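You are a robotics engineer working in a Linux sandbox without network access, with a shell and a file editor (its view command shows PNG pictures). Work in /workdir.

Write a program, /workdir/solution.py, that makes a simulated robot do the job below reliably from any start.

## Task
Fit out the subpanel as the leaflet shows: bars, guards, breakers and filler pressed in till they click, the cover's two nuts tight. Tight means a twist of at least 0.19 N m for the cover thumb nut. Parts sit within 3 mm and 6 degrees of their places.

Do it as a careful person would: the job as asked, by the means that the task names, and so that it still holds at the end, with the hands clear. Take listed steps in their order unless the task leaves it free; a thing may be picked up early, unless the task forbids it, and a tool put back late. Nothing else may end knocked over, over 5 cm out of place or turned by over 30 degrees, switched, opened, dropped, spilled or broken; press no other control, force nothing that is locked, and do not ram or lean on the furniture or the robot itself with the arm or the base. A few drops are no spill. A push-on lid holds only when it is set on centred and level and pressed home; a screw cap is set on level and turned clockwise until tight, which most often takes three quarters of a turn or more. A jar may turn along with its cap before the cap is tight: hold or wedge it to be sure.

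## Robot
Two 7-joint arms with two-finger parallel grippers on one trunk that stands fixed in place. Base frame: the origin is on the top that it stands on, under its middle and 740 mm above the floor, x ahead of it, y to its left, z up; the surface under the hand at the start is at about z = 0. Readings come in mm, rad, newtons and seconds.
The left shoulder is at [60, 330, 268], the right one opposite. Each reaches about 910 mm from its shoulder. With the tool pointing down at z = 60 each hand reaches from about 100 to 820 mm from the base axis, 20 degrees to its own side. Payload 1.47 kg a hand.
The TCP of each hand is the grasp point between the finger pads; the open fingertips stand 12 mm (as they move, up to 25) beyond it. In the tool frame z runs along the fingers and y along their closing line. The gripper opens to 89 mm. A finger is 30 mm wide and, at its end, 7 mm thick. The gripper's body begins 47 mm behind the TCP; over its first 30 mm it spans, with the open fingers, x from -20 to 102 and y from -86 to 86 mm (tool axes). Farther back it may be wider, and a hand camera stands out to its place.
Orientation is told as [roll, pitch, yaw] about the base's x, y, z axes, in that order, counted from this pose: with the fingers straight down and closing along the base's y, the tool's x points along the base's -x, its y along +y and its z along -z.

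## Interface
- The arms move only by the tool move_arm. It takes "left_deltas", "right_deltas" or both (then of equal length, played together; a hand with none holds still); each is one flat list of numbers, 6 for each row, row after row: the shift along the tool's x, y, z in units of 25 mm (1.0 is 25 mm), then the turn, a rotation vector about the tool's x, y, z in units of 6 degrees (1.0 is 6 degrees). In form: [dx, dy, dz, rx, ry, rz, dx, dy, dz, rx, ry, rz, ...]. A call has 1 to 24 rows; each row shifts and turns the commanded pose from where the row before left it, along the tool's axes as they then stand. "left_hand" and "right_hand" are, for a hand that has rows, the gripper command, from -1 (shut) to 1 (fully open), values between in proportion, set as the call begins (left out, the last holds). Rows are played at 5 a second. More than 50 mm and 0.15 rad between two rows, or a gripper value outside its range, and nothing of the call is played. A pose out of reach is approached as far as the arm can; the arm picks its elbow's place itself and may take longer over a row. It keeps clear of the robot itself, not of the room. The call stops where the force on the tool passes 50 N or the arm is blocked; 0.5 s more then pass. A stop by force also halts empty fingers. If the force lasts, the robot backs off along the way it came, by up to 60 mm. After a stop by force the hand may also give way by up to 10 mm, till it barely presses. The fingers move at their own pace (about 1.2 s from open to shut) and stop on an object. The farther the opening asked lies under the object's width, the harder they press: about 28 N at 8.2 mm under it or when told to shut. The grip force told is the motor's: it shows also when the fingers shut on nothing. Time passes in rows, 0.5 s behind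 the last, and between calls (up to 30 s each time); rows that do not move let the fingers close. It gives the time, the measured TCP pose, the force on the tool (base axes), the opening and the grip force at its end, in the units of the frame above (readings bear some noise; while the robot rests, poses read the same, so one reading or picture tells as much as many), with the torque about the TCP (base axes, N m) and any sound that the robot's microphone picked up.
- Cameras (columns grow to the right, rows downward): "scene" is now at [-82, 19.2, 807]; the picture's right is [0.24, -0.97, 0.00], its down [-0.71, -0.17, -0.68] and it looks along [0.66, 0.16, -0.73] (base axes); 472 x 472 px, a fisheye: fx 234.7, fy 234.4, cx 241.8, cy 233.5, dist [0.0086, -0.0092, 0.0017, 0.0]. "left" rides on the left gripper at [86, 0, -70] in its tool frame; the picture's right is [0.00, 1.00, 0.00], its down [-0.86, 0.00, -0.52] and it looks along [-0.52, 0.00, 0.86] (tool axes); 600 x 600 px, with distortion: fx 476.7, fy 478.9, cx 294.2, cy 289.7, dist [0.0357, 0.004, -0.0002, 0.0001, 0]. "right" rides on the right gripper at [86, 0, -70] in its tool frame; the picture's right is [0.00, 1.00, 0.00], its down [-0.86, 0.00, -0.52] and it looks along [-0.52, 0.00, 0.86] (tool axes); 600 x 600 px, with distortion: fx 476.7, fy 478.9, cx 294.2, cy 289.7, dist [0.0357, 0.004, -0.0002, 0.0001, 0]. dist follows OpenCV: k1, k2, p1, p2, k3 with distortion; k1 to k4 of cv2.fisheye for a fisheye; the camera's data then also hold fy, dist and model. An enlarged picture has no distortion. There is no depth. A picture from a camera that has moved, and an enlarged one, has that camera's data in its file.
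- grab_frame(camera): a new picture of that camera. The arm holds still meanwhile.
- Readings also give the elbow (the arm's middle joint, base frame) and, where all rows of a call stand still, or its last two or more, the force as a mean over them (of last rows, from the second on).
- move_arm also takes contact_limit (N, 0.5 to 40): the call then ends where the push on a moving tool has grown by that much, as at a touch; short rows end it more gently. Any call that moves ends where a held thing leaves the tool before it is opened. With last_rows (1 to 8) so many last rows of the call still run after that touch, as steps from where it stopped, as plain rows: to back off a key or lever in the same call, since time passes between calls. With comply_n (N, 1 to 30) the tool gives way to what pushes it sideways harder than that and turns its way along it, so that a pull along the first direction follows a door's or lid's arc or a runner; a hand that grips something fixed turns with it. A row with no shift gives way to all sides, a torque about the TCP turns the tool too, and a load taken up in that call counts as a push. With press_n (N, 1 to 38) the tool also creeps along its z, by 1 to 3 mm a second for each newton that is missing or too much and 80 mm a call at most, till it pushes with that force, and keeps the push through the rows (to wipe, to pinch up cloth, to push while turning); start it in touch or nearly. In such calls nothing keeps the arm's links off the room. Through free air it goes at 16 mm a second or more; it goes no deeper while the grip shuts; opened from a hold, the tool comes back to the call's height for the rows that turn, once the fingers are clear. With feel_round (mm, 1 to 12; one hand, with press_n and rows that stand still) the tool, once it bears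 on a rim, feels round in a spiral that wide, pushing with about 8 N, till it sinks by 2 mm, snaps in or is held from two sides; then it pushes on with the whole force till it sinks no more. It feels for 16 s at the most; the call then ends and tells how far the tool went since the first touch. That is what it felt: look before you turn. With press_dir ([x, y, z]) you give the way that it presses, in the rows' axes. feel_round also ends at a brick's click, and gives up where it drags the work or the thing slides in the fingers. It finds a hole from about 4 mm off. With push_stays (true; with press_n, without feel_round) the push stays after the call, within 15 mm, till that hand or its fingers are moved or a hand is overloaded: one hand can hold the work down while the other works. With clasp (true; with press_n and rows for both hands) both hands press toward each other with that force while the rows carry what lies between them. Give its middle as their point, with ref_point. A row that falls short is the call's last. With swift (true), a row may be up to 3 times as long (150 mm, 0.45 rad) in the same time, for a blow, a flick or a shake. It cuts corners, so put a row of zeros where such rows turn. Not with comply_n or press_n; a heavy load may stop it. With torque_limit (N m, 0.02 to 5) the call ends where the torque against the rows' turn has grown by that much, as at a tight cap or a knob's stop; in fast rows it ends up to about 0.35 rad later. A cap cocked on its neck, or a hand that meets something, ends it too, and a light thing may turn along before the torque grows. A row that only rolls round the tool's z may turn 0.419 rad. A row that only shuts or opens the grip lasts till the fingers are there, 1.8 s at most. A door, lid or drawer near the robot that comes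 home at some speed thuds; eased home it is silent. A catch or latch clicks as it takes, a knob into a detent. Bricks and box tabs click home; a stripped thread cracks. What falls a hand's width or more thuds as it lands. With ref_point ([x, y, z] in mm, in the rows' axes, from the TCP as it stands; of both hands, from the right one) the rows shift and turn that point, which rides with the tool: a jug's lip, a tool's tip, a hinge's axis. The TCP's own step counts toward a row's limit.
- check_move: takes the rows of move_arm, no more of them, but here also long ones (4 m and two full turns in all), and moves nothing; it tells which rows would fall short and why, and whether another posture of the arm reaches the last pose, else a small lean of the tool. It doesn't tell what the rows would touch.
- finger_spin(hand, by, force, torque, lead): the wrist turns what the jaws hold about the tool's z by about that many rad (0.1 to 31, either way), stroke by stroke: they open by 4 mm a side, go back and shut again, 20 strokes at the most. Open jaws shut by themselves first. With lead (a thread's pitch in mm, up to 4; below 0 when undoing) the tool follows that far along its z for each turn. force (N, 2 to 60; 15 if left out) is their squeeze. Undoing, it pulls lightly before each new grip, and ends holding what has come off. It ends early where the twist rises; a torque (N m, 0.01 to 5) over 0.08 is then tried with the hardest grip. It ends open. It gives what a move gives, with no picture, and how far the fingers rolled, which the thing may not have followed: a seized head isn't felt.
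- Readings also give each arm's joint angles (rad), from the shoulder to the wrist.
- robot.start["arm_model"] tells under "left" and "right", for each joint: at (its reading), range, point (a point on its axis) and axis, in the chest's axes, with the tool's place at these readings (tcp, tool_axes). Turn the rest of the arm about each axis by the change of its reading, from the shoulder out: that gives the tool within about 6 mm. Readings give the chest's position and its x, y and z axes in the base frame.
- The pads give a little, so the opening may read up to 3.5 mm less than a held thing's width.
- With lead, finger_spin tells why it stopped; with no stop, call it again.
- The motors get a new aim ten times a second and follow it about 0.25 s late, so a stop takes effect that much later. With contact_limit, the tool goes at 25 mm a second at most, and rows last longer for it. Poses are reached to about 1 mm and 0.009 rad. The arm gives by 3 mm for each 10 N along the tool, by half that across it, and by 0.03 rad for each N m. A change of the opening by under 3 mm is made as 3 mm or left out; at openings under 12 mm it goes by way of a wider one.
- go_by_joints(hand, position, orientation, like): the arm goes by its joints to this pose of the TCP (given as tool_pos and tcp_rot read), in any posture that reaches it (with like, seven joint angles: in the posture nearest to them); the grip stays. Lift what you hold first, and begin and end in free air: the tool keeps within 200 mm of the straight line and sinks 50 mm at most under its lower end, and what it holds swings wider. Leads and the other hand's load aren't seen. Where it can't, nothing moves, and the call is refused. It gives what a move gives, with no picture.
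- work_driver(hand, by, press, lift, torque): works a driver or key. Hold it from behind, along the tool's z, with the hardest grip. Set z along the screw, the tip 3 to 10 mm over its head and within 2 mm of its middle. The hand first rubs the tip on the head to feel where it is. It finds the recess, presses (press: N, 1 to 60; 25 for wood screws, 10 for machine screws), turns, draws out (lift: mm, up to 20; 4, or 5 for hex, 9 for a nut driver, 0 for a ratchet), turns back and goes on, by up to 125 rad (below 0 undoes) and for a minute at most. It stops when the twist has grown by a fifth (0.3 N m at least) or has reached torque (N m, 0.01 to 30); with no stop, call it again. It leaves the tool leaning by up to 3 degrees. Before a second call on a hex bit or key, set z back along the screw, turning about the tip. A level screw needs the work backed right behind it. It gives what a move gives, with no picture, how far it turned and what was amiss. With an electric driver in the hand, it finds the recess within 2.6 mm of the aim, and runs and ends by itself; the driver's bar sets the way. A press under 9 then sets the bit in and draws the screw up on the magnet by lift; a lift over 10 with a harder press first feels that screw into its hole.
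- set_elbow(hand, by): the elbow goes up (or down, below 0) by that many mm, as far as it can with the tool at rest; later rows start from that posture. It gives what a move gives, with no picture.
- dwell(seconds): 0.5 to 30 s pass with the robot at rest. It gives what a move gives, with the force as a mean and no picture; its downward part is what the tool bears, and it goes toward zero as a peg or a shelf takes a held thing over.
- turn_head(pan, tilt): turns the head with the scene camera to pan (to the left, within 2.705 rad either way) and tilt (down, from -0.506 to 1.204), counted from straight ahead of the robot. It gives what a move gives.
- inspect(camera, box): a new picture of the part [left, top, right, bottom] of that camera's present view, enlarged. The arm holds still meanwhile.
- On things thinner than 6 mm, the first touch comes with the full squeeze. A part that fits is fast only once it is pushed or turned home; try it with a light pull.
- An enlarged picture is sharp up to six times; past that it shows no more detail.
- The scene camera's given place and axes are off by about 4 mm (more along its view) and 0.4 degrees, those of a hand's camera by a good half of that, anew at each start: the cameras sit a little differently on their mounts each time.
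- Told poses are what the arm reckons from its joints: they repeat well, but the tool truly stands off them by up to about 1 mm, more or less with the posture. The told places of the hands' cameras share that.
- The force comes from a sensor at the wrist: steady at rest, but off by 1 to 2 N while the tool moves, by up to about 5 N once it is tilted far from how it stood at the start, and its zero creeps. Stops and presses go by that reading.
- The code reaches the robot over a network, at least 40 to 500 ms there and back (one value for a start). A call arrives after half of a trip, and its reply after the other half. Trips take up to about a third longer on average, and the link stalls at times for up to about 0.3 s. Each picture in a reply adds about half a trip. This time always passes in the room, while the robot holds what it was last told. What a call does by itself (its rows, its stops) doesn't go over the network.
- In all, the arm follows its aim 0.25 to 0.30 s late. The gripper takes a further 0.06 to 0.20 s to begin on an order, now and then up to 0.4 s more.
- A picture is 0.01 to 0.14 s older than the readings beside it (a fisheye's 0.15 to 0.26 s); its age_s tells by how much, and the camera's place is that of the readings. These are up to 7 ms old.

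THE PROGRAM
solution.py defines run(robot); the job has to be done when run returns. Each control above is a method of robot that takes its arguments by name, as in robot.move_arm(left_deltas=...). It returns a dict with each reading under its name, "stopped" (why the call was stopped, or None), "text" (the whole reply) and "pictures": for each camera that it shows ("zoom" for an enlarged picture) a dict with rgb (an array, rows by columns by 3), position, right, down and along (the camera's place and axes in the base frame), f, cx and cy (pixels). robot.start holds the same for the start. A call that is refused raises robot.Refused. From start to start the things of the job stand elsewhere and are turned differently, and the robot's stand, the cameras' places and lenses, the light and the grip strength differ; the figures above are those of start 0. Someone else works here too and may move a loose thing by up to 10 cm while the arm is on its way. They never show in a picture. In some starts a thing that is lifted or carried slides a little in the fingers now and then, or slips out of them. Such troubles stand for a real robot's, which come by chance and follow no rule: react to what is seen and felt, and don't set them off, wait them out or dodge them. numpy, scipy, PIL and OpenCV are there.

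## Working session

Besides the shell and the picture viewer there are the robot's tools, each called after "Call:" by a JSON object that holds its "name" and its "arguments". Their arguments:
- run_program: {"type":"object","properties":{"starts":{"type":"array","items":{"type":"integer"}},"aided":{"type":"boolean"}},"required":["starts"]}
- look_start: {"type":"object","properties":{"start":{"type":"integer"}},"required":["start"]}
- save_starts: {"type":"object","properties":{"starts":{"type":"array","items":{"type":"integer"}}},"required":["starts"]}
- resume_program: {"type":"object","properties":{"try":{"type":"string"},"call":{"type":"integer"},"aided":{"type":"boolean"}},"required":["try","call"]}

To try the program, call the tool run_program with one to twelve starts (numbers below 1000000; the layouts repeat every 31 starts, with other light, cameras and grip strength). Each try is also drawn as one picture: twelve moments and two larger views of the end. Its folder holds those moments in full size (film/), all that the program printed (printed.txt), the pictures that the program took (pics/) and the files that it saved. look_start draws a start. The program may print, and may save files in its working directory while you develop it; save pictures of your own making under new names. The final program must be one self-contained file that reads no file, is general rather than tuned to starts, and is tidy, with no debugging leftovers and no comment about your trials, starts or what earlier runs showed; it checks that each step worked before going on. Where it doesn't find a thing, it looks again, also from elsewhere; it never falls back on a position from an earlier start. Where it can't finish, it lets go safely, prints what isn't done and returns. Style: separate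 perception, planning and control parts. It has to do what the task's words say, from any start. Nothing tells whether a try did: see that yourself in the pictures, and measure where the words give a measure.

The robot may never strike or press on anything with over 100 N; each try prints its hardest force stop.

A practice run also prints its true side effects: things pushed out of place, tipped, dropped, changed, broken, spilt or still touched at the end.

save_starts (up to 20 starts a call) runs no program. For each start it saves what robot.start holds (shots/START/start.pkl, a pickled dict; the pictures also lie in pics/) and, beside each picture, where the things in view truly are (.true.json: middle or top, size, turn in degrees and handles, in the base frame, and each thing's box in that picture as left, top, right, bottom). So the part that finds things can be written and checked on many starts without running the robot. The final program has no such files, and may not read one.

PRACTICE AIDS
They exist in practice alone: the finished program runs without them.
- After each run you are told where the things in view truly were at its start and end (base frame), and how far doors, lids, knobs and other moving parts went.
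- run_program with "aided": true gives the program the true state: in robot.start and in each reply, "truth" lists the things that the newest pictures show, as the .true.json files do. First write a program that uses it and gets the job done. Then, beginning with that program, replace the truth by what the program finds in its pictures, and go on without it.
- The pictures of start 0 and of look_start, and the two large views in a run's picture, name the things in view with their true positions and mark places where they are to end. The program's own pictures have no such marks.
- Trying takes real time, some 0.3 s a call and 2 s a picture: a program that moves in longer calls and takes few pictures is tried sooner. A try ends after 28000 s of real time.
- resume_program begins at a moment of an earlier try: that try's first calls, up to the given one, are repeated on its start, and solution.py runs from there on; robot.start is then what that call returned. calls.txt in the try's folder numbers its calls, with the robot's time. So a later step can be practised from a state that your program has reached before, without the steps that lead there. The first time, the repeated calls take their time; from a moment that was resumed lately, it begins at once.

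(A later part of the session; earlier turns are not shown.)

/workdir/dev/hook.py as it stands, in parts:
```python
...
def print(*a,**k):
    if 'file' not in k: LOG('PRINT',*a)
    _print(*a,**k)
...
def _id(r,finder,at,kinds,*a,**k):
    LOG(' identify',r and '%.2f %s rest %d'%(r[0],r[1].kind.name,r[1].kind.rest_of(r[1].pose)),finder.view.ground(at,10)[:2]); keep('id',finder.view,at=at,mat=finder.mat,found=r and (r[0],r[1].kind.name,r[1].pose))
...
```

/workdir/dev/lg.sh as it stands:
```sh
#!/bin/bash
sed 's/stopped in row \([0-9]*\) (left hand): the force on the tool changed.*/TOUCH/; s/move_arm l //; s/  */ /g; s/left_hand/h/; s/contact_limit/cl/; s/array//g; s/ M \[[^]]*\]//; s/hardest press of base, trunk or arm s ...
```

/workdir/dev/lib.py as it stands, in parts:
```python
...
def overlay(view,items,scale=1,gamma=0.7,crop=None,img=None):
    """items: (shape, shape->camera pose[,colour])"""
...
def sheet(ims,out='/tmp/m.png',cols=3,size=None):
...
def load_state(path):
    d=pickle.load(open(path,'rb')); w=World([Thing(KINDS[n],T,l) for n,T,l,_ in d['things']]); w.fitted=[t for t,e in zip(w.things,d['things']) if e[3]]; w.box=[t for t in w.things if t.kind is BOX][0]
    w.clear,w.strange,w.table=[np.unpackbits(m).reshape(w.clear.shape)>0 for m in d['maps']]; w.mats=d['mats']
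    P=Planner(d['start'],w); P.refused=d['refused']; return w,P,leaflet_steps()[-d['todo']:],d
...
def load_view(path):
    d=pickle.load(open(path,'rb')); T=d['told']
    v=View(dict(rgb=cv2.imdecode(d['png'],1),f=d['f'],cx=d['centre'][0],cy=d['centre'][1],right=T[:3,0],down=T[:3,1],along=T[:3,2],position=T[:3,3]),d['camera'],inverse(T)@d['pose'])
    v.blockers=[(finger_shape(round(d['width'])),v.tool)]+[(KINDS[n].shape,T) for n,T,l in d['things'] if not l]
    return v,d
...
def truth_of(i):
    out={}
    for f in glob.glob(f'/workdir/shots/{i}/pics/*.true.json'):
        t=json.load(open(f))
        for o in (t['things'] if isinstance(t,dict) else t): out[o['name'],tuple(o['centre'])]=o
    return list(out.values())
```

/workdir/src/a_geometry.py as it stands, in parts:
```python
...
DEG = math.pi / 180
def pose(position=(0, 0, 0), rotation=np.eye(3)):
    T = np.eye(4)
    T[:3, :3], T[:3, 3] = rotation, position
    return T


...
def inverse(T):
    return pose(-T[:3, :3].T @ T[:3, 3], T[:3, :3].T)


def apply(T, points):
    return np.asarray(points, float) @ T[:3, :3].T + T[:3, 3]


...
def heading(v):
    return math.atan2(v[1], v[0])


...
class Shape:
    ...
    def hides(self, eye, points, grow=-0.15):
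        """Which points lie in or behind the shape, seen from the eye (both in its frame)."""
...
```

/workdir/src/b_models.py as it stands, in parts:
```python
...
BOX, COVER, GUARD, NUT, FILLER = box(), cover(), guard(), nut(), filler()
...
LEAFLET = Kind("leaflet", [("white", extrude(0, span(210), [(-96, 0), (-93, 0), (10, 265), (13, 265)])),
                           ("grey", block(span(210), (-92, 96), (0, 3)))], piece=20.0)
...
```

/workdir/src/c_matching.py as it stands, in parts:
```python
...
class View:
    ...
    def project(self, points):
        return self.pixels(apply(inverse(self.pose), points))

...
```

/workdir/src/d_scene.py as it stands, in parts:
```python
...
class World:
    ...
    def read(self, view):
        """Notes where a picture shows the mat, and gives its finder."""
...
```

View /workdir/runs/029_start40/film.png

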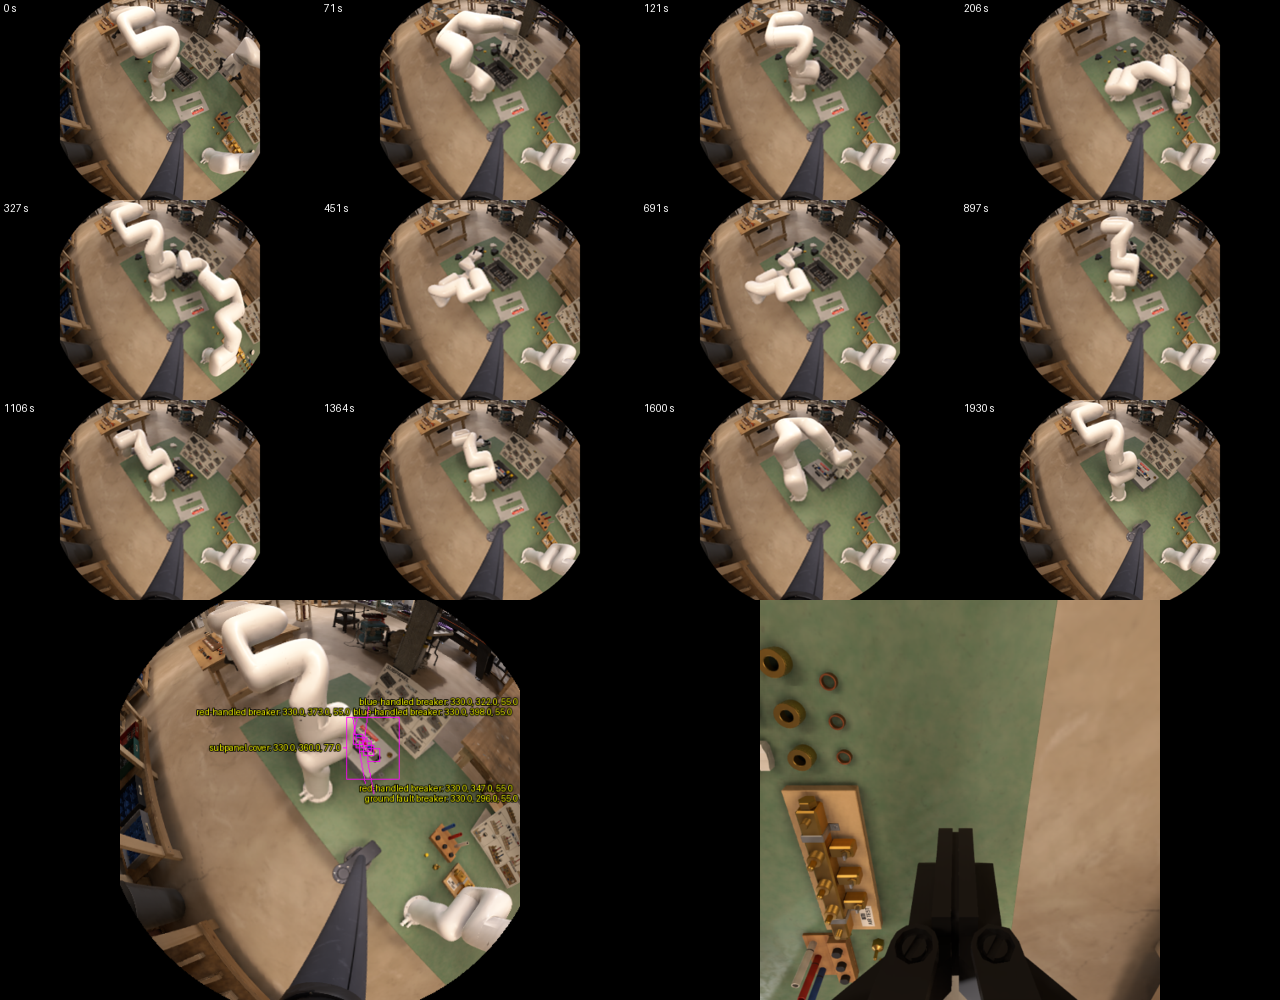

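```bash
cd /workdir; dev/lg.sh 029_start35 | sed -n '/\[40[0-9] /,/\[432 /p' | cut -c1-200 | head -24; dev/lg.sh 029_start35 | grep -n "50 N\|PRINT" | cut -c1-200 | awk -F'PRINT' '!s[$2]++' | head -20; echo ==44; dev/lg.sh 029_start44 | grep -v "pregrasp\|box fit" | sed -n '/\[13[5-9] /,$p' | cut -c1-220 | grep -v "^ \|{'cl': 8} p.*w [0-9.]* $" | head -50
```

```text
[401 604s 2043] {'cl': 3} p [346.9 470.5 78.1] F [-0.3 -0.6 1. ] w 0.0 TOUCH
[402 605s 2047] {} p [346.8 470.4 77.9] F [-0.3 -0.6 11.8] w 0.0 
[403 606s 2051] {} p [346.9 470.5 77.7] F [-1.1 -1.3 23.6] w 0.0 
[404 607s 2055] {} p [346.4 470.1 76.7] F [-2.4 -0.2 31.8] w 0.0 {'heard': 'snap'} 
[406 609s 2061] STEP left guard
[408 609s 2064] MOVE guard left from [168.96 552.31 9.5 ] r0 final lean 0>0 w 22/36 to [346.77 380.94 39. ]
[410 613s 2072] {'h': -0.19} p [346.2 470.3 151.8] F [ 0.1 -0.3 0.4] w 36.1 
[413 622s 2093] {'cl': 8} p [168.9 552.3 55.2] F [-0.1 -0.3 0.3] w 36.1 
[414 622s 2094] pregrasp guard [0. 0. 0. 0. 0. 0.] sup 0.00 seen 0
[414 622s 2094] pregrasp guard [0. 0. 0. 0. 0. 0.] sup 0.00 seen 0
[414 622s 2094] PRINT left guard: the part has moved
[416 626s 2106] {'h': 1.0} p [168.6 551.9 95.3] F [-0.3 -0.5 0.3] w 88.8 
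[419 628s 2116] identify 0.74 guard rest 0 [167.97 551.49]
[419 628s 2116] reviewed [168.96 552.31 9.5 ] [('red breaker', 1, ([ 37.18, 683.98, 12. ])), ('guard', 0, ([167.79, 551.19, 9.5 ])), ('ground bar', 0, ([213.94, 376.18, 47.24]))] [('neutral bar', [346
[419 628s 2116] STEP left guard
[421 628s 2121] MOVE guard left from [167.79 551.19 9.5 ] r0 final lean 0>0 w 22/36 to [346.77 380.94 39. ]
[422 632s 2126] {'h': -0.19} p [131.3 552.3 235.7] F [-0.2 -0.2 0.3] w 36.1 
[425 637s 2138] {'cl': 8} p [167.7 551.4 53.2] F [ 0.1 -0.8 0.7] w 36.1 
[426 637s 2140] pregrasp guard [0. 0. 0. 0. 0. 0.] sup 0.00 seen 0
[426 637s 2140] pregrasp guard [0. 0. 0. 0. 0. 0.] sup 0.00 seen 0
[426 637s 2140] PRINT left guard: the part has moved
[428 642s 2153] {'h': 1.0} p [167.8 551.2 93.7] F [ 0.1 -0.5 0.6] w 88.8 
[431 644s 2163] identify 0.74 guard rest 0 [168.19 551.48]
[431 644s 2163] reviewed [167.79 551.19 9.5 ] [('red breaker', 1, ([ 37.18, 683.98, 12. ])), ('guard', 0, ([167.8 , 551.16, 9.5 ])), ('ground bar', 0, ([213.94, 376.18, 47.24]))] [('neutral bar', [346
63:[124 244s 893] PRINT ground bar: the robot refused a move: it found no way there; nothing moved
89:[163 295s 1054] PRINT ground bar: a move fell short by 9 mm
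196:[343 517s 1771] PRINT ground bar: the part doesn't go home
197:[343 517s 1771] PRINT FAILED ground bar Setback('giving up on the ground bar')
246:[414 622s 2094] PRINT left guard: the part has moved
307:[486 715s 2373] PRINT FAILED left guard Setback('giving up on the left guard')
349:[536 785s 2629] PRINT main breaker: the robot refused a move: it found no way there; nothing moved
610:[934 1365s 4907] PRINT cover: the part slipped out of the fingers
634:[962 1429s 5182] PRINT cover: there is no way to take the part
709:[1034 1608s 5737] PRINT FAILED cover Setback('giving up on the cover')
718:[1035 1618s 5753] PRINT Not done: far nut
719:[1035 1618s 5753] PRINT Not done: near nut
720:[1035 1618s 5753] PRINT Not done: filler
==44
[136 275s 926] {'h': -0.33} p [263.1 24.7 151. ] F [ 0.4 -0.7 0. ] w 30.0 
[143 289s 960] {'h': -0.91} p [200.1 256.5 34.9] F [-0.5 -0.6 0.3] w 15.8 
[149 302s 1008] in hand neutral bar [ 0.93 0.31 4.03 -0.6 -16.07 0. ] sup 0.78 seen 90 [0.3 0.13 0.7 ]
[151 306s 1020] {'cl': 3} p [476.1 -42.4 100.4] F [-1. -0.2 1. ] w 15.8 TOUCH
[152 308s 1024] {'h': -0.33} p [476.1 -42.4 100.4] F [-0.8 -0.3 0.4] w 30.0 
[153 309s 1027] STEP neutral bar
[155 309s 1042] MOVE neutral bar left from [488. -20. 50.] r2 rest 0 lean 52>-38 w 13/27 to [632. 380. 0.]
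[165 329s 1082] {'h': -0.98} p [468.7 -5.5 72.5] F [-0.2 -0.2 0.8] w 13.2 
[167 332s 1098] REFUSED go_by_joints it found no way there; nothing moved {'position': ([613.48, 214.72, 391.4 ]), 'like': ([ 0.16, -0.2 , -0. , 2.13, 0.57, 0.48, 0.21])} [([ 1.23, -0.04, -0.23, 2.34, 1.51, -0.38, -1.22]
[170 336s 1111] REFUSED go_by_joints it found no way there; nothing moved {'position': ([517.69, 497.59, 405.45]), 'like': ([-0.35, -0.3 , 0. , 2. , 0. , 1. , 1.07])} [([ 2.22, -0.52, -1.63, 1.45, 2.6 , -0.82, -2.13])]
[173 339s 1124] REFUSED go_by_joints it found no way there; nothing moved {'position': ([632. , 401.67, 232.13]), 'like': ([-0.35, 0.53, -0.02, 1.39, 0.62, 1.51, 1.07])} [([ 2.01, -0.45, -1.85, 1.23, 2.54, -1.35, -1.68])
[175 340s 1128] {'h': -0.98} p [518.5 496.9 405.7] F [ 0. -0.4 -0.4] w 12.9 
[180 350s 1167] in hand neutral bar [-0.06 0.25 -0.1 -0.14 -0.03 -0.11] sup 0.69 seen 48 [0.07 0.15 0.29]
[182 354s 1177] {'cl': 3} p [469. -6.2 72.3] F [-0.4 -0.9 0.6] w 12.9 TOUCH
[183 355s 1181] {'h': -0.39} p [469.1 -6.2 72.3] F [-0.4 -0.8 0.4] w 26.7 
[184 357s 1185] PRINT neutral bar: the robot refused a move: it found no way there; nothing moved
[184 357s 1185] STEP neutral bar
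[186 357s 1197] MOVE neutral bar left from [488.43 -17.6 50. ] r2 rest 0 lean 52>-38 w 13/27 to [632. 380. 0.]
[194 371s 1225] {'h': -0.98} p [468.7 -6.7 72.7] F [-0.1 -0.6 0.6] w 12.9 
[196 375s 1239] REFUSED go_by_joints it found no way there; nothing moved {'position': ([613.68, 213.66, 391.82]), 'like': ([ 0.16, -0.2 , 0. , 2.13, 0.57, 0.48, 0.13])} [([ 1.22, -0.04, -0.22, 2.34, 1.51, -0.38, -1.21])
[199 379s 1251] REFUSED go_by_joints it found no way there; nothing moved {'position': ([518.12, 496.4 , 405.45]), 'like': ([-0.35, -0.3 , 0. , 2. , 0. , 1. , 0.95])} [([ 2.21, -0.53, -1.61, 1.46, 2.57, -0.82, -2.19])]
[202 382s 1264] REFUSED go_by_joints it found no way there; nothing moved {'position': ([637.61, 400.93, 232.13]), 'like': ([-0.35, 0.71, 0. , 1.08, 0.53, 1.73, 0.95])} [([ 2.01, -0.46, -1.84, 1.22, 2.52, -1.36, -1.8 ])]
[204 383s 1268] {'h': -0.98} p [518.4 496.5 406.1] F [ 0. -0.2 -0.6] w 12.9 
[209 394s 1306] in hand neutral bar [-0.21 0.24 -0.22 0.14 -0.13 0.02] sup 0.69 seen 48 [0.07 0.16 0.29]
[211 397s 1316] {'cl': 3} p [469. -6.3 72.6] F [ 0.1 -0.4 0.8] w 12.9 TOUCH
[212 399s 1320] {'h': -0.39} p [469. -6.3 72.6] F [ 0. -0.3 0.6] w 26.7 
[213 400s 1323] PRINT neutral bar: the robot refused a move: it found no way there; nothing moved
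[213 400s 1323] STEP neutral bar
[215 400s 1330] MOVE neutral bar left from [488.91 -17.99 50. ] r2 rest 0 lean 52>-38 w 13/27 to [632. 380. 0.]
[223 413s 1359] {'h': -0.98} p [469.6 -6.4 72.9] F [-0.2 -0.4 1. ] w 12.9 
[225 416s 1373] REFUSED go_by_joints it found no way there; nothing moved {'position': ([613.51, 206.3 , 393.53]), 'like': ([ 0.2 , -0.2 , -0.03, 2.13, 0.58, 0.47, 0.08])} [([ 1.25, -0.04, -0.25, 2.34, 1.51, -0.39, -1.2 
[228 420s 1387] REFUSED go_by_joints it found no way there; nothing moved {'position': ([521.36, 487.21, 405.45]), 'like': ([-0.33, -0.3 , 0. , 2. , 0. , 1. , 0.87])} [([ 2.23, -0.54, -1.6 , 1.45, 2.56, -0.83, -2.23])]
[231 424s 1400] REFUSED go_by_joints it found no way there; nothing moved {'position': ([642.83, 398.77, 232.13]), 'like': ([-0.33, 1.04, 0.04, 0.5 , 0.45, 2.06, 0.87])} [([ 2.03, -0.45, -1.84, 1.23, 2.53, -1.36, -1.88])
[233 425s 1403] {'h': -0.98} p [521.8 487. 406.4] F [ 0.2 -0.5 0. ] w 12.9 
[238 435s 1440] in hand neutral bar [-1.28 -0.02 -1.41 0.01 -2.3 -0.38] sup 0.62 seen 51 [0.08 0.14 0.73]
[239 437s 1446] {'cl': 8} p [470.1 -7.3 79.4] F [-0.4 -0.7 0.8] w 12.9 TOUCH
[240 438s 1449] PRINT neutral bar: something is in the way
[240 438s 1449] PRINT FAILED neutral bar Setback('giving up on the neutral bar')
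[240 438s 1449] Traceback (most recent call last):
<run_path>.Setback: giving up on the neutral bar

[241 440s 1457] MISS [ 2.01 -0.3 0.01] F [-0.3 -0.5 0.1] 
[245 449s 1485] PRINT Not done: neutral bar
[245 449s 1485] PRINT Not done: left guard
[245 449s 1485] PRINT Not done: right guard
[245 449s 1485] PRINT Not done: main breaker
[245 449s 1485] PRINT Not done: blue breaker in bay 3
[245 449s 1485] PRINT Not done: blue breaker in bay 6
[245 449s 1485] PRINT Not done: red breaker in bay 4
[245 449s 1485] PRINT Not done: red breaker in bay 5
```

```bash
cd /workdir; export OMP_NUM_THREADS=1 OPENBLAS_NUM_THREADS=1; cat > /tmp/t6.py <<'E'
import sys,re; sys.path.insert(0,'/workdir/dev')
exec(open('/workdir/dev/lib.py').read())
v,d=load_view('/workdir/runs/029_start35/k0414_pre.pkl'); T=d['T']; pts=apply(T,GUARD.shape.middle)
print(v.pose[:3,3],v.tool[:3,3],d['width'],v.project(T[:3,3]))
for sh,P in v.blockers: print(P[:3,3],sh.hides(apply(inverse(P),v.pose[:3,3]),apply(inverse(P),pts),0.3).mean())
sheet([v.rgb],cols=1)
E
python3 /tmp/t6.py; dev/lg.sh 029_start33 | grep -B6 "fell short" | cut -c1-330 | head -12;  dev/lg.sh 029_start37 | grep -v "pregrasp" | grep -B52 "PRINT.*go home" | cut -c1-150 | grep "MOVE\|TOUCH \[\|in hand\|box fit\|{} p\|PRINT"
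```

```text
[245.91 517.95 125.36] [168.73 552.76  55.  ] 36.1 [299.62 317.35]
[168.73 552.76  55.  ] 0.0
[ 60. 330.   0.] 0.0
[  60. -330.    0.] 0.0
[0. 0. 0.] 0.0
[280.68 410.74   0.  ] 1.0
[584.15 430.06   0.  ] 0.0
[346.51 470.93  37.  ] 0.0
[574 1208s 4105] identify 0.06 neutral bar rest 3 [705.06 261.87]
[575 1208s 4114] identify -0.02 neutral bar rest 3 [722.98 261.27]
[576 1208s 4122] identify -0.07 neutral bar rest 1 [603.15 259.71]
[577 1208s 4131] identify -0.08 neutral bar rest 1 [658.52 260.21]
[578 1227s 4144] {} p [627.2 313.3 408.4] F [ 0.5 -0.9 -0.1] w 88.8 {'left hand out of reach, approached as far as the arm can': 'row 6 (row 6: the arm is stretched; short by 11.0 mm and 0.0 rad)'} 
[578 1227s 4144] MISS [ -1.12 -0.11 -11.6 ] F [ 0.5 -0.9 -0.1] clock: 1226.8 | left_tool_pos: [627.2, 313.3, 408.4] | left_tcp_rot: [-0.002, 0.192, -1.051] | left_ft_force: [0.5, -0.9, -0.1] | left_torque: [0.11, 0.04, -0.03] | left_width: 88.8 | left_grip_force: 0.0 | left_joint angles: [0.117, 0.766, -0.035, 0.368, -0.155, 2.1
[578 1227s 4144] PRINT main breaker: a move fell short by 12 mm
--
[774 1718s 5681] identify -0.08 neutral bar rest 1 [656.06 262.73]
[775 1718s 5689] identify -0.08 neutral bar rest 1 [678.4 262.29]
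[776 1718s 5698] identify 0.06 neutral bar rest 3 [699.45 261.8 ]
[777 1718s 5706] identify -0.08 neutral bar rest 3 [722.75 261.35]
[654 1151s 4116] MOVE ground fault breaker left from [504. 716. 12.] r1 rest 0 lean -38>52 w 72/86 to [488. 700. 0.]
[669 1183s 4233] in hand ground fault breaker [ 0.9 0.19 -0.23 0.24 -0.14 0.13] sup 0.61 seen 142 [0.06 0.12 0.17]
[675 1190s 4259] MOVE ground fault breaker left from [488. 700. 36.5] r0 final lean 0>0 w 42/56 to [280.18 346.97 19. ]
[689 1218s 4363] in hand ground fault breaker [ 0.52 0.22 0.24 -0.09 0.31 0.07] sup 0.75 seen 123 [0.06 0.07 0.22]
[689 1218s 4364] box fit [ 0.19 -0.15 0.31 0.05 0.12 -0.18] sup 0.72 seen 830
[692 1226s 4399] TOUCH [-0.08 -0.14 8.51] HIGH False
[695 1230s 4418] in hand ground fault breaker [ 0.08 0.01 -0.1 0.01 -0.02 0.03] sup 0.75 seen 124 [0.06 0.07 0.23]
[695 1230s 4419] box fit [ 0.26 -0.11 0.14 0.3 -0.12 0.37] sup 0.72 seen 814
[698 1235s 4437] TOUCH [ 0.49 0.04 62.42] HIGH False
[701 1238s 4450] in hand ground fault breaker [ 0.05 -0. -0.03 0.02 -0.03 0.02] sup 0.74 seen 124 [0.06 0.07 0.22]
[701 1238s 4450] box fit [ 0.2 -0.16 0.15 0.07 0.48 0.11] sup 0.71 seen 810
[705 1244s 4471] TOUCH [ 2.01 -0.07 62.35] HIGH False
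[708 1246s 4482] in hand ground fault breaker [ 0.04 0.01 -0.05 -0.01 0. 0.02] sup 0.74 seen 124 [0.06 0.07 0.23]
[708 1246s 4483] box fit [ 0.21 -0.2 0.15 0.16 0.01 0.19] sup 0.72 seen 814
[712 1253s 4504] TOUCH [-0.5 -0.37 62.38] HIGH False
[715 1255s 4516] in hand ground fault breaker [ 0.03 -0.01 -0.01 -0. -0.02 -0.01] sup 0.75 seen 124 [0.06 0.07 0.22]
[715 1255s 4517] box fit [ 0.19 -0.29 0.34 0.21 0.73 0.34] sup 0.72 seen 818
[719 1262s 4538] TOUCH [ 1.2 -0.41 62.1 ] HIGH False
[722 1264s 4550] in hand ground fault breaker [ 0.01 -0. -0.02 -0.01 0.02 0.01] sup 0.75 seen 124 [0.06 0.07 0.23]
[722 1264s 4550] box fit [ 0.26 -0.25 0.26 0.16 1.28 0.6 ] sup 0.72 seen 810
[726 1274s 4584] TOUCH [ 0.3 -0.59 7.03] HIGH False
[733 1290s 4644] in hand ground fault breaker [-0.04 0.01 0.04 0.02 -0.01 -0.07] sup 0.74 seen 124 [0.06 0.07 0.22]
[737 1296s 4664] PRINT ground fault breaker: the part doesn't go home
```

View /tmp/m.png

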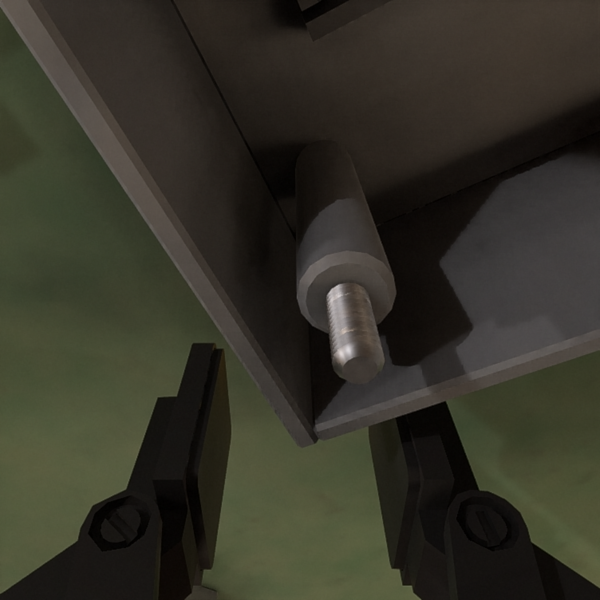

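```bash
cd /workdir; dev/lg.sh 029_start37 | sed -n '/\[690 /,/\[765 /p' | grep "'cl': 4\|TOUCH \[\|snap\|in hand\|MOVE" | cut -c1-140; for r in runs/029_start*; do grep "MOVE\|TOUCH \[" $r/log.txt | awk -v r=${r: -2} '/MOVE/{k=$5 "/" $(NF-6)} /TOUCH/{ if(/HIGH/) {sub(/.*TOUCH/,""); print r,k,$0}}'; done;  cat runs/029_start*/log.txt | grep -c "TOUCH \["; ls runs/029_start37/o069*
```

```text
31 filler/w  [ 1.29  0.25 14.07] HIGH False
35 red/w  [-0.03  0.23 62.49] HIGH False
35 ground/w  [ 0.24 -0.72  6.73] HIGH False
35 ground/w  [ 0.01 -0.85  5.94] HIGH False
35 ground/w  [0.71 0.23 8.28] HIGH False
37 ground/w  [-0.08 -0.14  8.51] HIGH False
37 ground/w  [ 0.49  0.04 62.42] HIGH False
37 ground/w  [ 2.01 -0.07 62.35] HIGH False
37 ground/w  [-0.5  -0.37 62.38] HIGH False
37 ground/w  [ 1.2  -0.41 62.1 ] HIGH False
37 ground/w  [ 0.3  -0.59  7.03] HIGH False
37 ground/w  [ 0.41 -0.33 62.22] HIGH False
37 ground/w  [ 1.03 -0.05 62.73] HIGH False
37 ground/w  [ 2.22  0.81 63.4 ] HIGH False
37 ground/w  [-0.63 -0.16 61.92] HIGH False
37 ground/w  [-0.19  0.72 63.56] HIGH False
37 filler/w  [ 0.61  0.19 12.25] HIGH False
37 filler/w  [ 0.55  0.41 12.25] HIGH False
41 main/w  [ 0.85 -0.43  6.55] HIGH False
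41 main/w  [-0.12 -0.37  6.53] HIGH False
41 main/w  [ 1.59 -0.25  6.11] HIGH False
135
runs/029_start37/o0695_box.jpg
runs/029_start37/o0695_hand.jpg
```

```bash
cd /workdir; f(){ dev/lg.sh 029_start$1 | awk -v a=$2 -v b=$3 '{n=substr($1,2)+0} n>=a&&n<=b' | grep "cl': 4\|TOUCH \[\|snap\|in hand\|MOVE" | cut -c1-140; }; f 37 689 790; echo; grep -h "HIGH" runs/029_start41/log.txt runs/029_start35/log.txt | cut -c1-20 | tr '\n' ' '
```

```text
[689 1218s 4363] in hand ground fault breaker [ 0.52 0.22 0.24 -0.09 0.31 0.07] sup 0.75 seen 123 [0.06 0.07 0.22]
[692 1226s 4399] {'cl': 4} p [280.2 342.3 97.9] F [-0.6 -0.7 -0.4] w 42.1 TOUCH
[692 1226s 4399] TOUCH [-0.08 -0.14 8.51] HIGH False
[695 1230s 4418] in hand ground fault breaker [ 0.08 0.01 -0.1 0.01 -0.02 0.03] sup 0.75 seen 124 [0.06 0.07 0.23]
[698 1235s 4437] {'cl': 4} p [280.7 342.4 151.7] F [-0.8 -0.5 -0.6] w 42.1 TOUCH
[698 1235s 4437] TOUCH [ 0.49 0.04 62.42] HIGH False
[701 1238s 4450] in hand ground fault breaker [ 0.05 -0. -0.03 0.02 -0.03 0.02] sup 0.74 seen 124 [0.06 0.07 0.22]
[705 1244s 4471] {'cl': 4} p [282.2 342.3 151.6] F [-0.4 -0.4 -0.8] w 42.1 TOUCH
[705 1244s 4471] TOUCH [ 2.01 -0.07 62.35] HIGH False
[708 1246s 4482] in hand ground fault breaker [ 0.04 0.01 -0.05 -0.01 0. 0.02] sup 0.74 seen 124 [0.06 0.07 0.23]
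[712 1253s 4504] {'cl': 4} p [279.7 342.4 151.6] F [-0.1 -1.8 -1.1] w 42.1 TOUCH
[712 1253s 4504] TOUCH [-0.5 -0.37 62.38] HIGH False
[715 1255s 4516] in hand ground fault breaker [ 0.03 -0.01 -0.01 -0. -0.02 -0.01] sup 0.75 seen 124 [0.06 0.07 0.22]
[719 1262s 4538] {'cl': 4} p [281.4 342.3 151.3] F [-0.1 -1.4 -1. ] w 42.1 TOUCH
[719 1262s 4538] TOUCH [ 1.2 -0.41 62.1 ] HIGH False
[722 1264s 4550] in hand ground fault breaker [ 0.01 -0. -0.02 -0.01 0.02 0.01] sup 0.75 seen 124 [0.06 0.07 0.23]
[726 1274s 4584] {'cl': 4} p [280.5 342. 96.2] F [-1. -0.6 -0.6] w 42.1 TOUCH
[726 1274s 4584] TOUCH [ 0.3 -0.59 7.03] HIGH False
[733 1290s 4644] in hand ground fault breaker [-0.04 0.01 0.04 0.02 -0.01 -0.07] sup 0.74 seen 124 [0.06 0.07 0.22]
[739 1296s 4669] MOVE ground fault breaker left from [489.35 700.17 36.5 ] r0 final lean 0>0 w 42/56 to [280.18 346.97 19. ]
[752 1316s 4734] in hand ground fault breaker [ 0.27 0.23 0.02 -0.15 0.36 0.19] sup 0.70 seen 123 [0.06 0.07 0.23]
[756 1323s 4757] {'cl': 4} p [280.6 341.9 151.4] F [-0.5 -0.7 -0.6] w 42.1 TOUCH
[756 1323s 4757] TOUCH [ 0.41 -0.33 62.22] HIGH False
[759 1326s 4770] in hand ground fault breaker [ 0.07 0.02 -0.1 0.03 -0.02 -0. ] sup 0.71 seen 123 [0.06 0.07 0.23]
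[761 1330s 4785] {'cl': 4} p [281.2 342.1 151.8] F [-0.6 -0.2 -0.4] w 42.1 TOUCH
[761 1330s 4785] TOUCH [ 1.03 -0.05 62.73] HIGH False
[764 1333s 4796] in hand ground fault breaker [ 0.05 -0. -0.06 -0.01 -0.02 0. ] sup 0.71 seen 123 [0.06 0.07 0.23]
[768 1339s 4818] {'cl': 4} p [282.4 343. 152.4] F [-0.4 0. -0.6] w 42.1 TOUCH
[768 1339s 4818] TOUCH [ 2.22 0.81 63.4 ] HIGH False
[771 1341s 4828] in hand ground fault breaker [ 0.04 -0.01 -0.04 -0.02 -0.01 -0.01] sup 0.70 seen 123 [0.06 0.07 0.23]
[775 1348s 4850] {'cl': 4} p [279.7 342.4 150.9] F [-0.9 -1.4 -1.2] w 42.1 TOUCH
[775 1348s 4850] TOUCH [-0.63 -0.16 61.92] HIGH False
[778 1350s 4862] in hand ground fault breaker [ 0.03 0. -0.03 -0.01 0. 0.03] sup 0.71 seen 123 [0.06 0.07 0.23]
[782 1357s 4883] {'cl': 4} p [280. 343.1 152.5] F [-0.3 -1.1 0.4] w 42.1 TOUCH
[782 1357s 4883] TOUCH [-0.19 0.72 63.56] HIGH False
[785 1360s 4894] in hand ground fault breaker [ 0.02 -0. -0.01 -0.01 -0. 0. ] sup 0.72 seen 123 [0.06 0.07 0.22]
[789 1370s 4929] {'cl': 4} p [280.7 341.2 94.4] F [-0.7 0. -0.6] w 42.1 
[790 1371s 4933] {'cl': 4} p [280.5 341.1 91.1] F [-1.5 -0.8 1.2] w 42.1 TOUCH
[790 1371s 4933] TOUCH [-0.02 -1.07 1.84] False

[257 473s 1547]  TOU [264 481s 1576]  TOU [269 488s 1601]  TOU [828 1204s 4343]  TO [885 1291s 4644]  TO [892 1303s 4690]  TO [899 1316s 4737]  TO 
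```

```bash
cd /workdir; python3 -c "
import cv2,numpy as np
a=[cv2.imread('runs/029_start37/o0695_%s.jpg'%t) for t in('hand','box')]; cv2.imwrite('/tmp/m.png',cv2.resize(np.hstack(a),None,fx=0.85,fy=0.85))"
```

```text
(no output)
```

View /tmp/m.png

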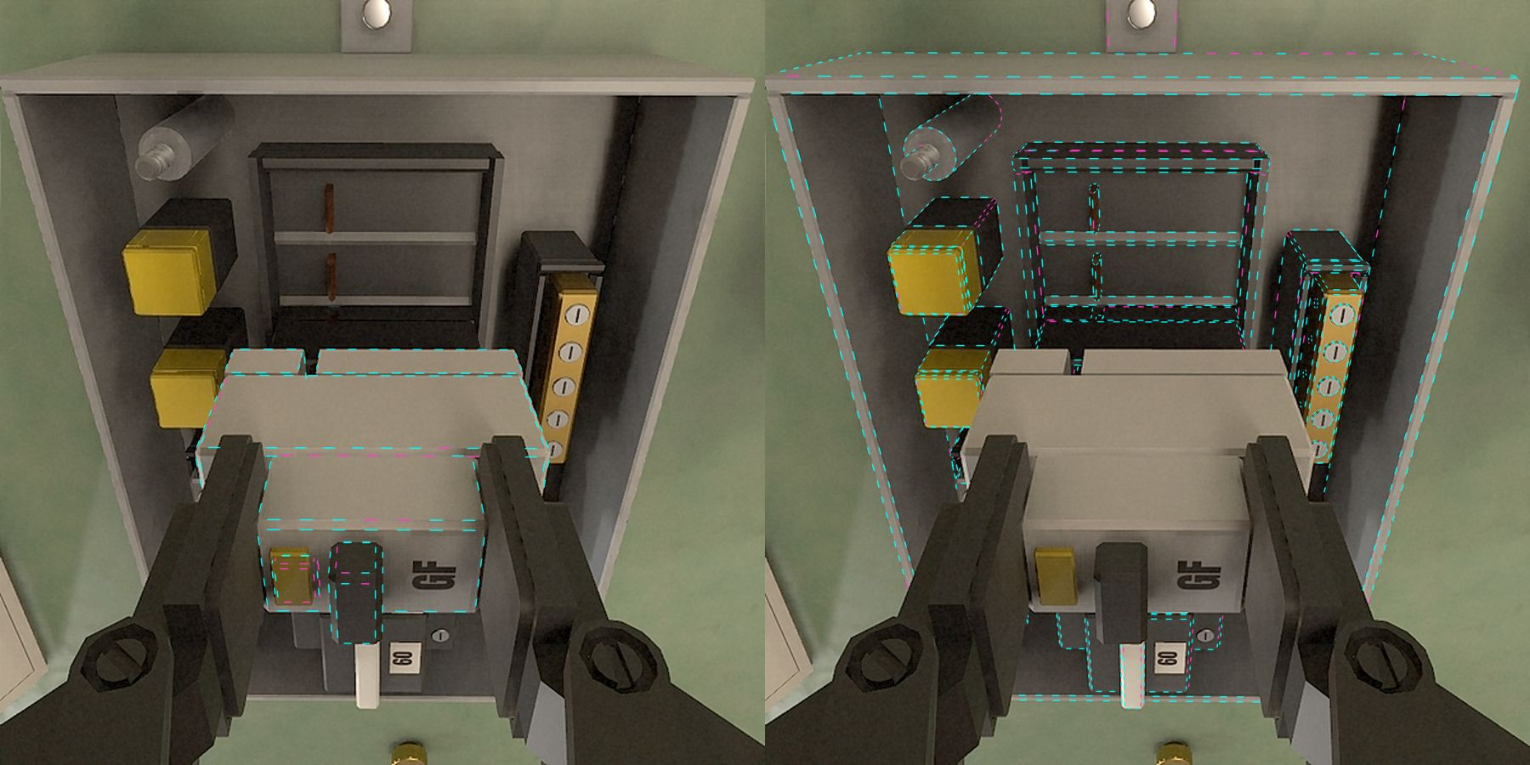

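```bash
cd /workdir; export OMP_NUM_THREADS=1 OPENBLAS_NUM_THREADS=1; cat > /tmp/t7.py <<'E'
import sys,re; sys.path.insert(0,'/workdir/dev')
exec(open('/workdir/dev/lib.py').read())
for run in sorted(glob.glob('/workdir/runs/029_start*')):
    s=int(run[-2:]); w=load_state(sorted(glob.glob(run+'/s0*.pkl'))[0])[0]; t=[o for o in truth_of(s%31) if 'subpanel leaflet' in o['name']]
    L=[x for x in w.things if x.kind is LEAFLET]
    ids=[l for l in open(run+'/log.txt') if ' identify' in l]; bad=[l for l in ids if 'None' in l or float(l.split('identify')[1].split()[0])<0.3]
    print(s,L and (L[0].pose[:2,3],round(heading(L[0].pose[:,0])/DEG,1)),t and (t[0]['centre'],t[0].get('yaw',t[0].get('turn'))),len(ids),len(bad))
run='/workdir/runs/029_start33'; w=load_state(run+'/s0412.pkl')[0]; L=[x for x in w.things if x.kind is LEAFLET][0]
ims=[]
for n in (452,456,463):
    v,d=load_view(glob.glob(run+f'/k{n:04d}_id.pkl')[0]); ims.append(overlay(v,[(LEAFLET.shape,inverse(v.pose)@L.pose)]))
sheet(ims,size=450)
E
python3 /tmp/t7.py
```

```text
31 (array([610.54, 451.13]), -93.2) [] 23 7
33 (array([636.44,  31.11]), -89.9) ([634.0, 30.0, 133.0], -90.0) 169 155
35 (array([584.15, 430.06]), -90.0) [] 104 83
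36 (array([639.3 , 279.28]), -90.2) ([634.0, 280.0, 133.0], -90.0) 53 5
37 (array([576.59, 403.94]), -91.0) [] 25 10
38 (array([642.43, -21.41]), -90.2) ([634.0, -20.0, 133.0], -90.0) 1361 1344
39 (array([634.81,  78.49]), -90.2) ([634.0, 80.0, 133.0], -90.0) 17 4
40 (array([643.52, 375.3 ]), -90.1) [] 29 10
41 (array([637.97, 383.08]), -90.0) [] 21 6
42 (array([637.14, 283.63]), -90.0) ([634.0, 280.0, 133.0], -90.0) 29 13
43 (array([635.44, 281.71]), -90.0) ([634.0, 280.0, 133.0], -90.0) 24 6
44 (array([639.95,  79.24]), -89.9) ([634.0, 80.0, 133.0], -90.0) 17 4
```

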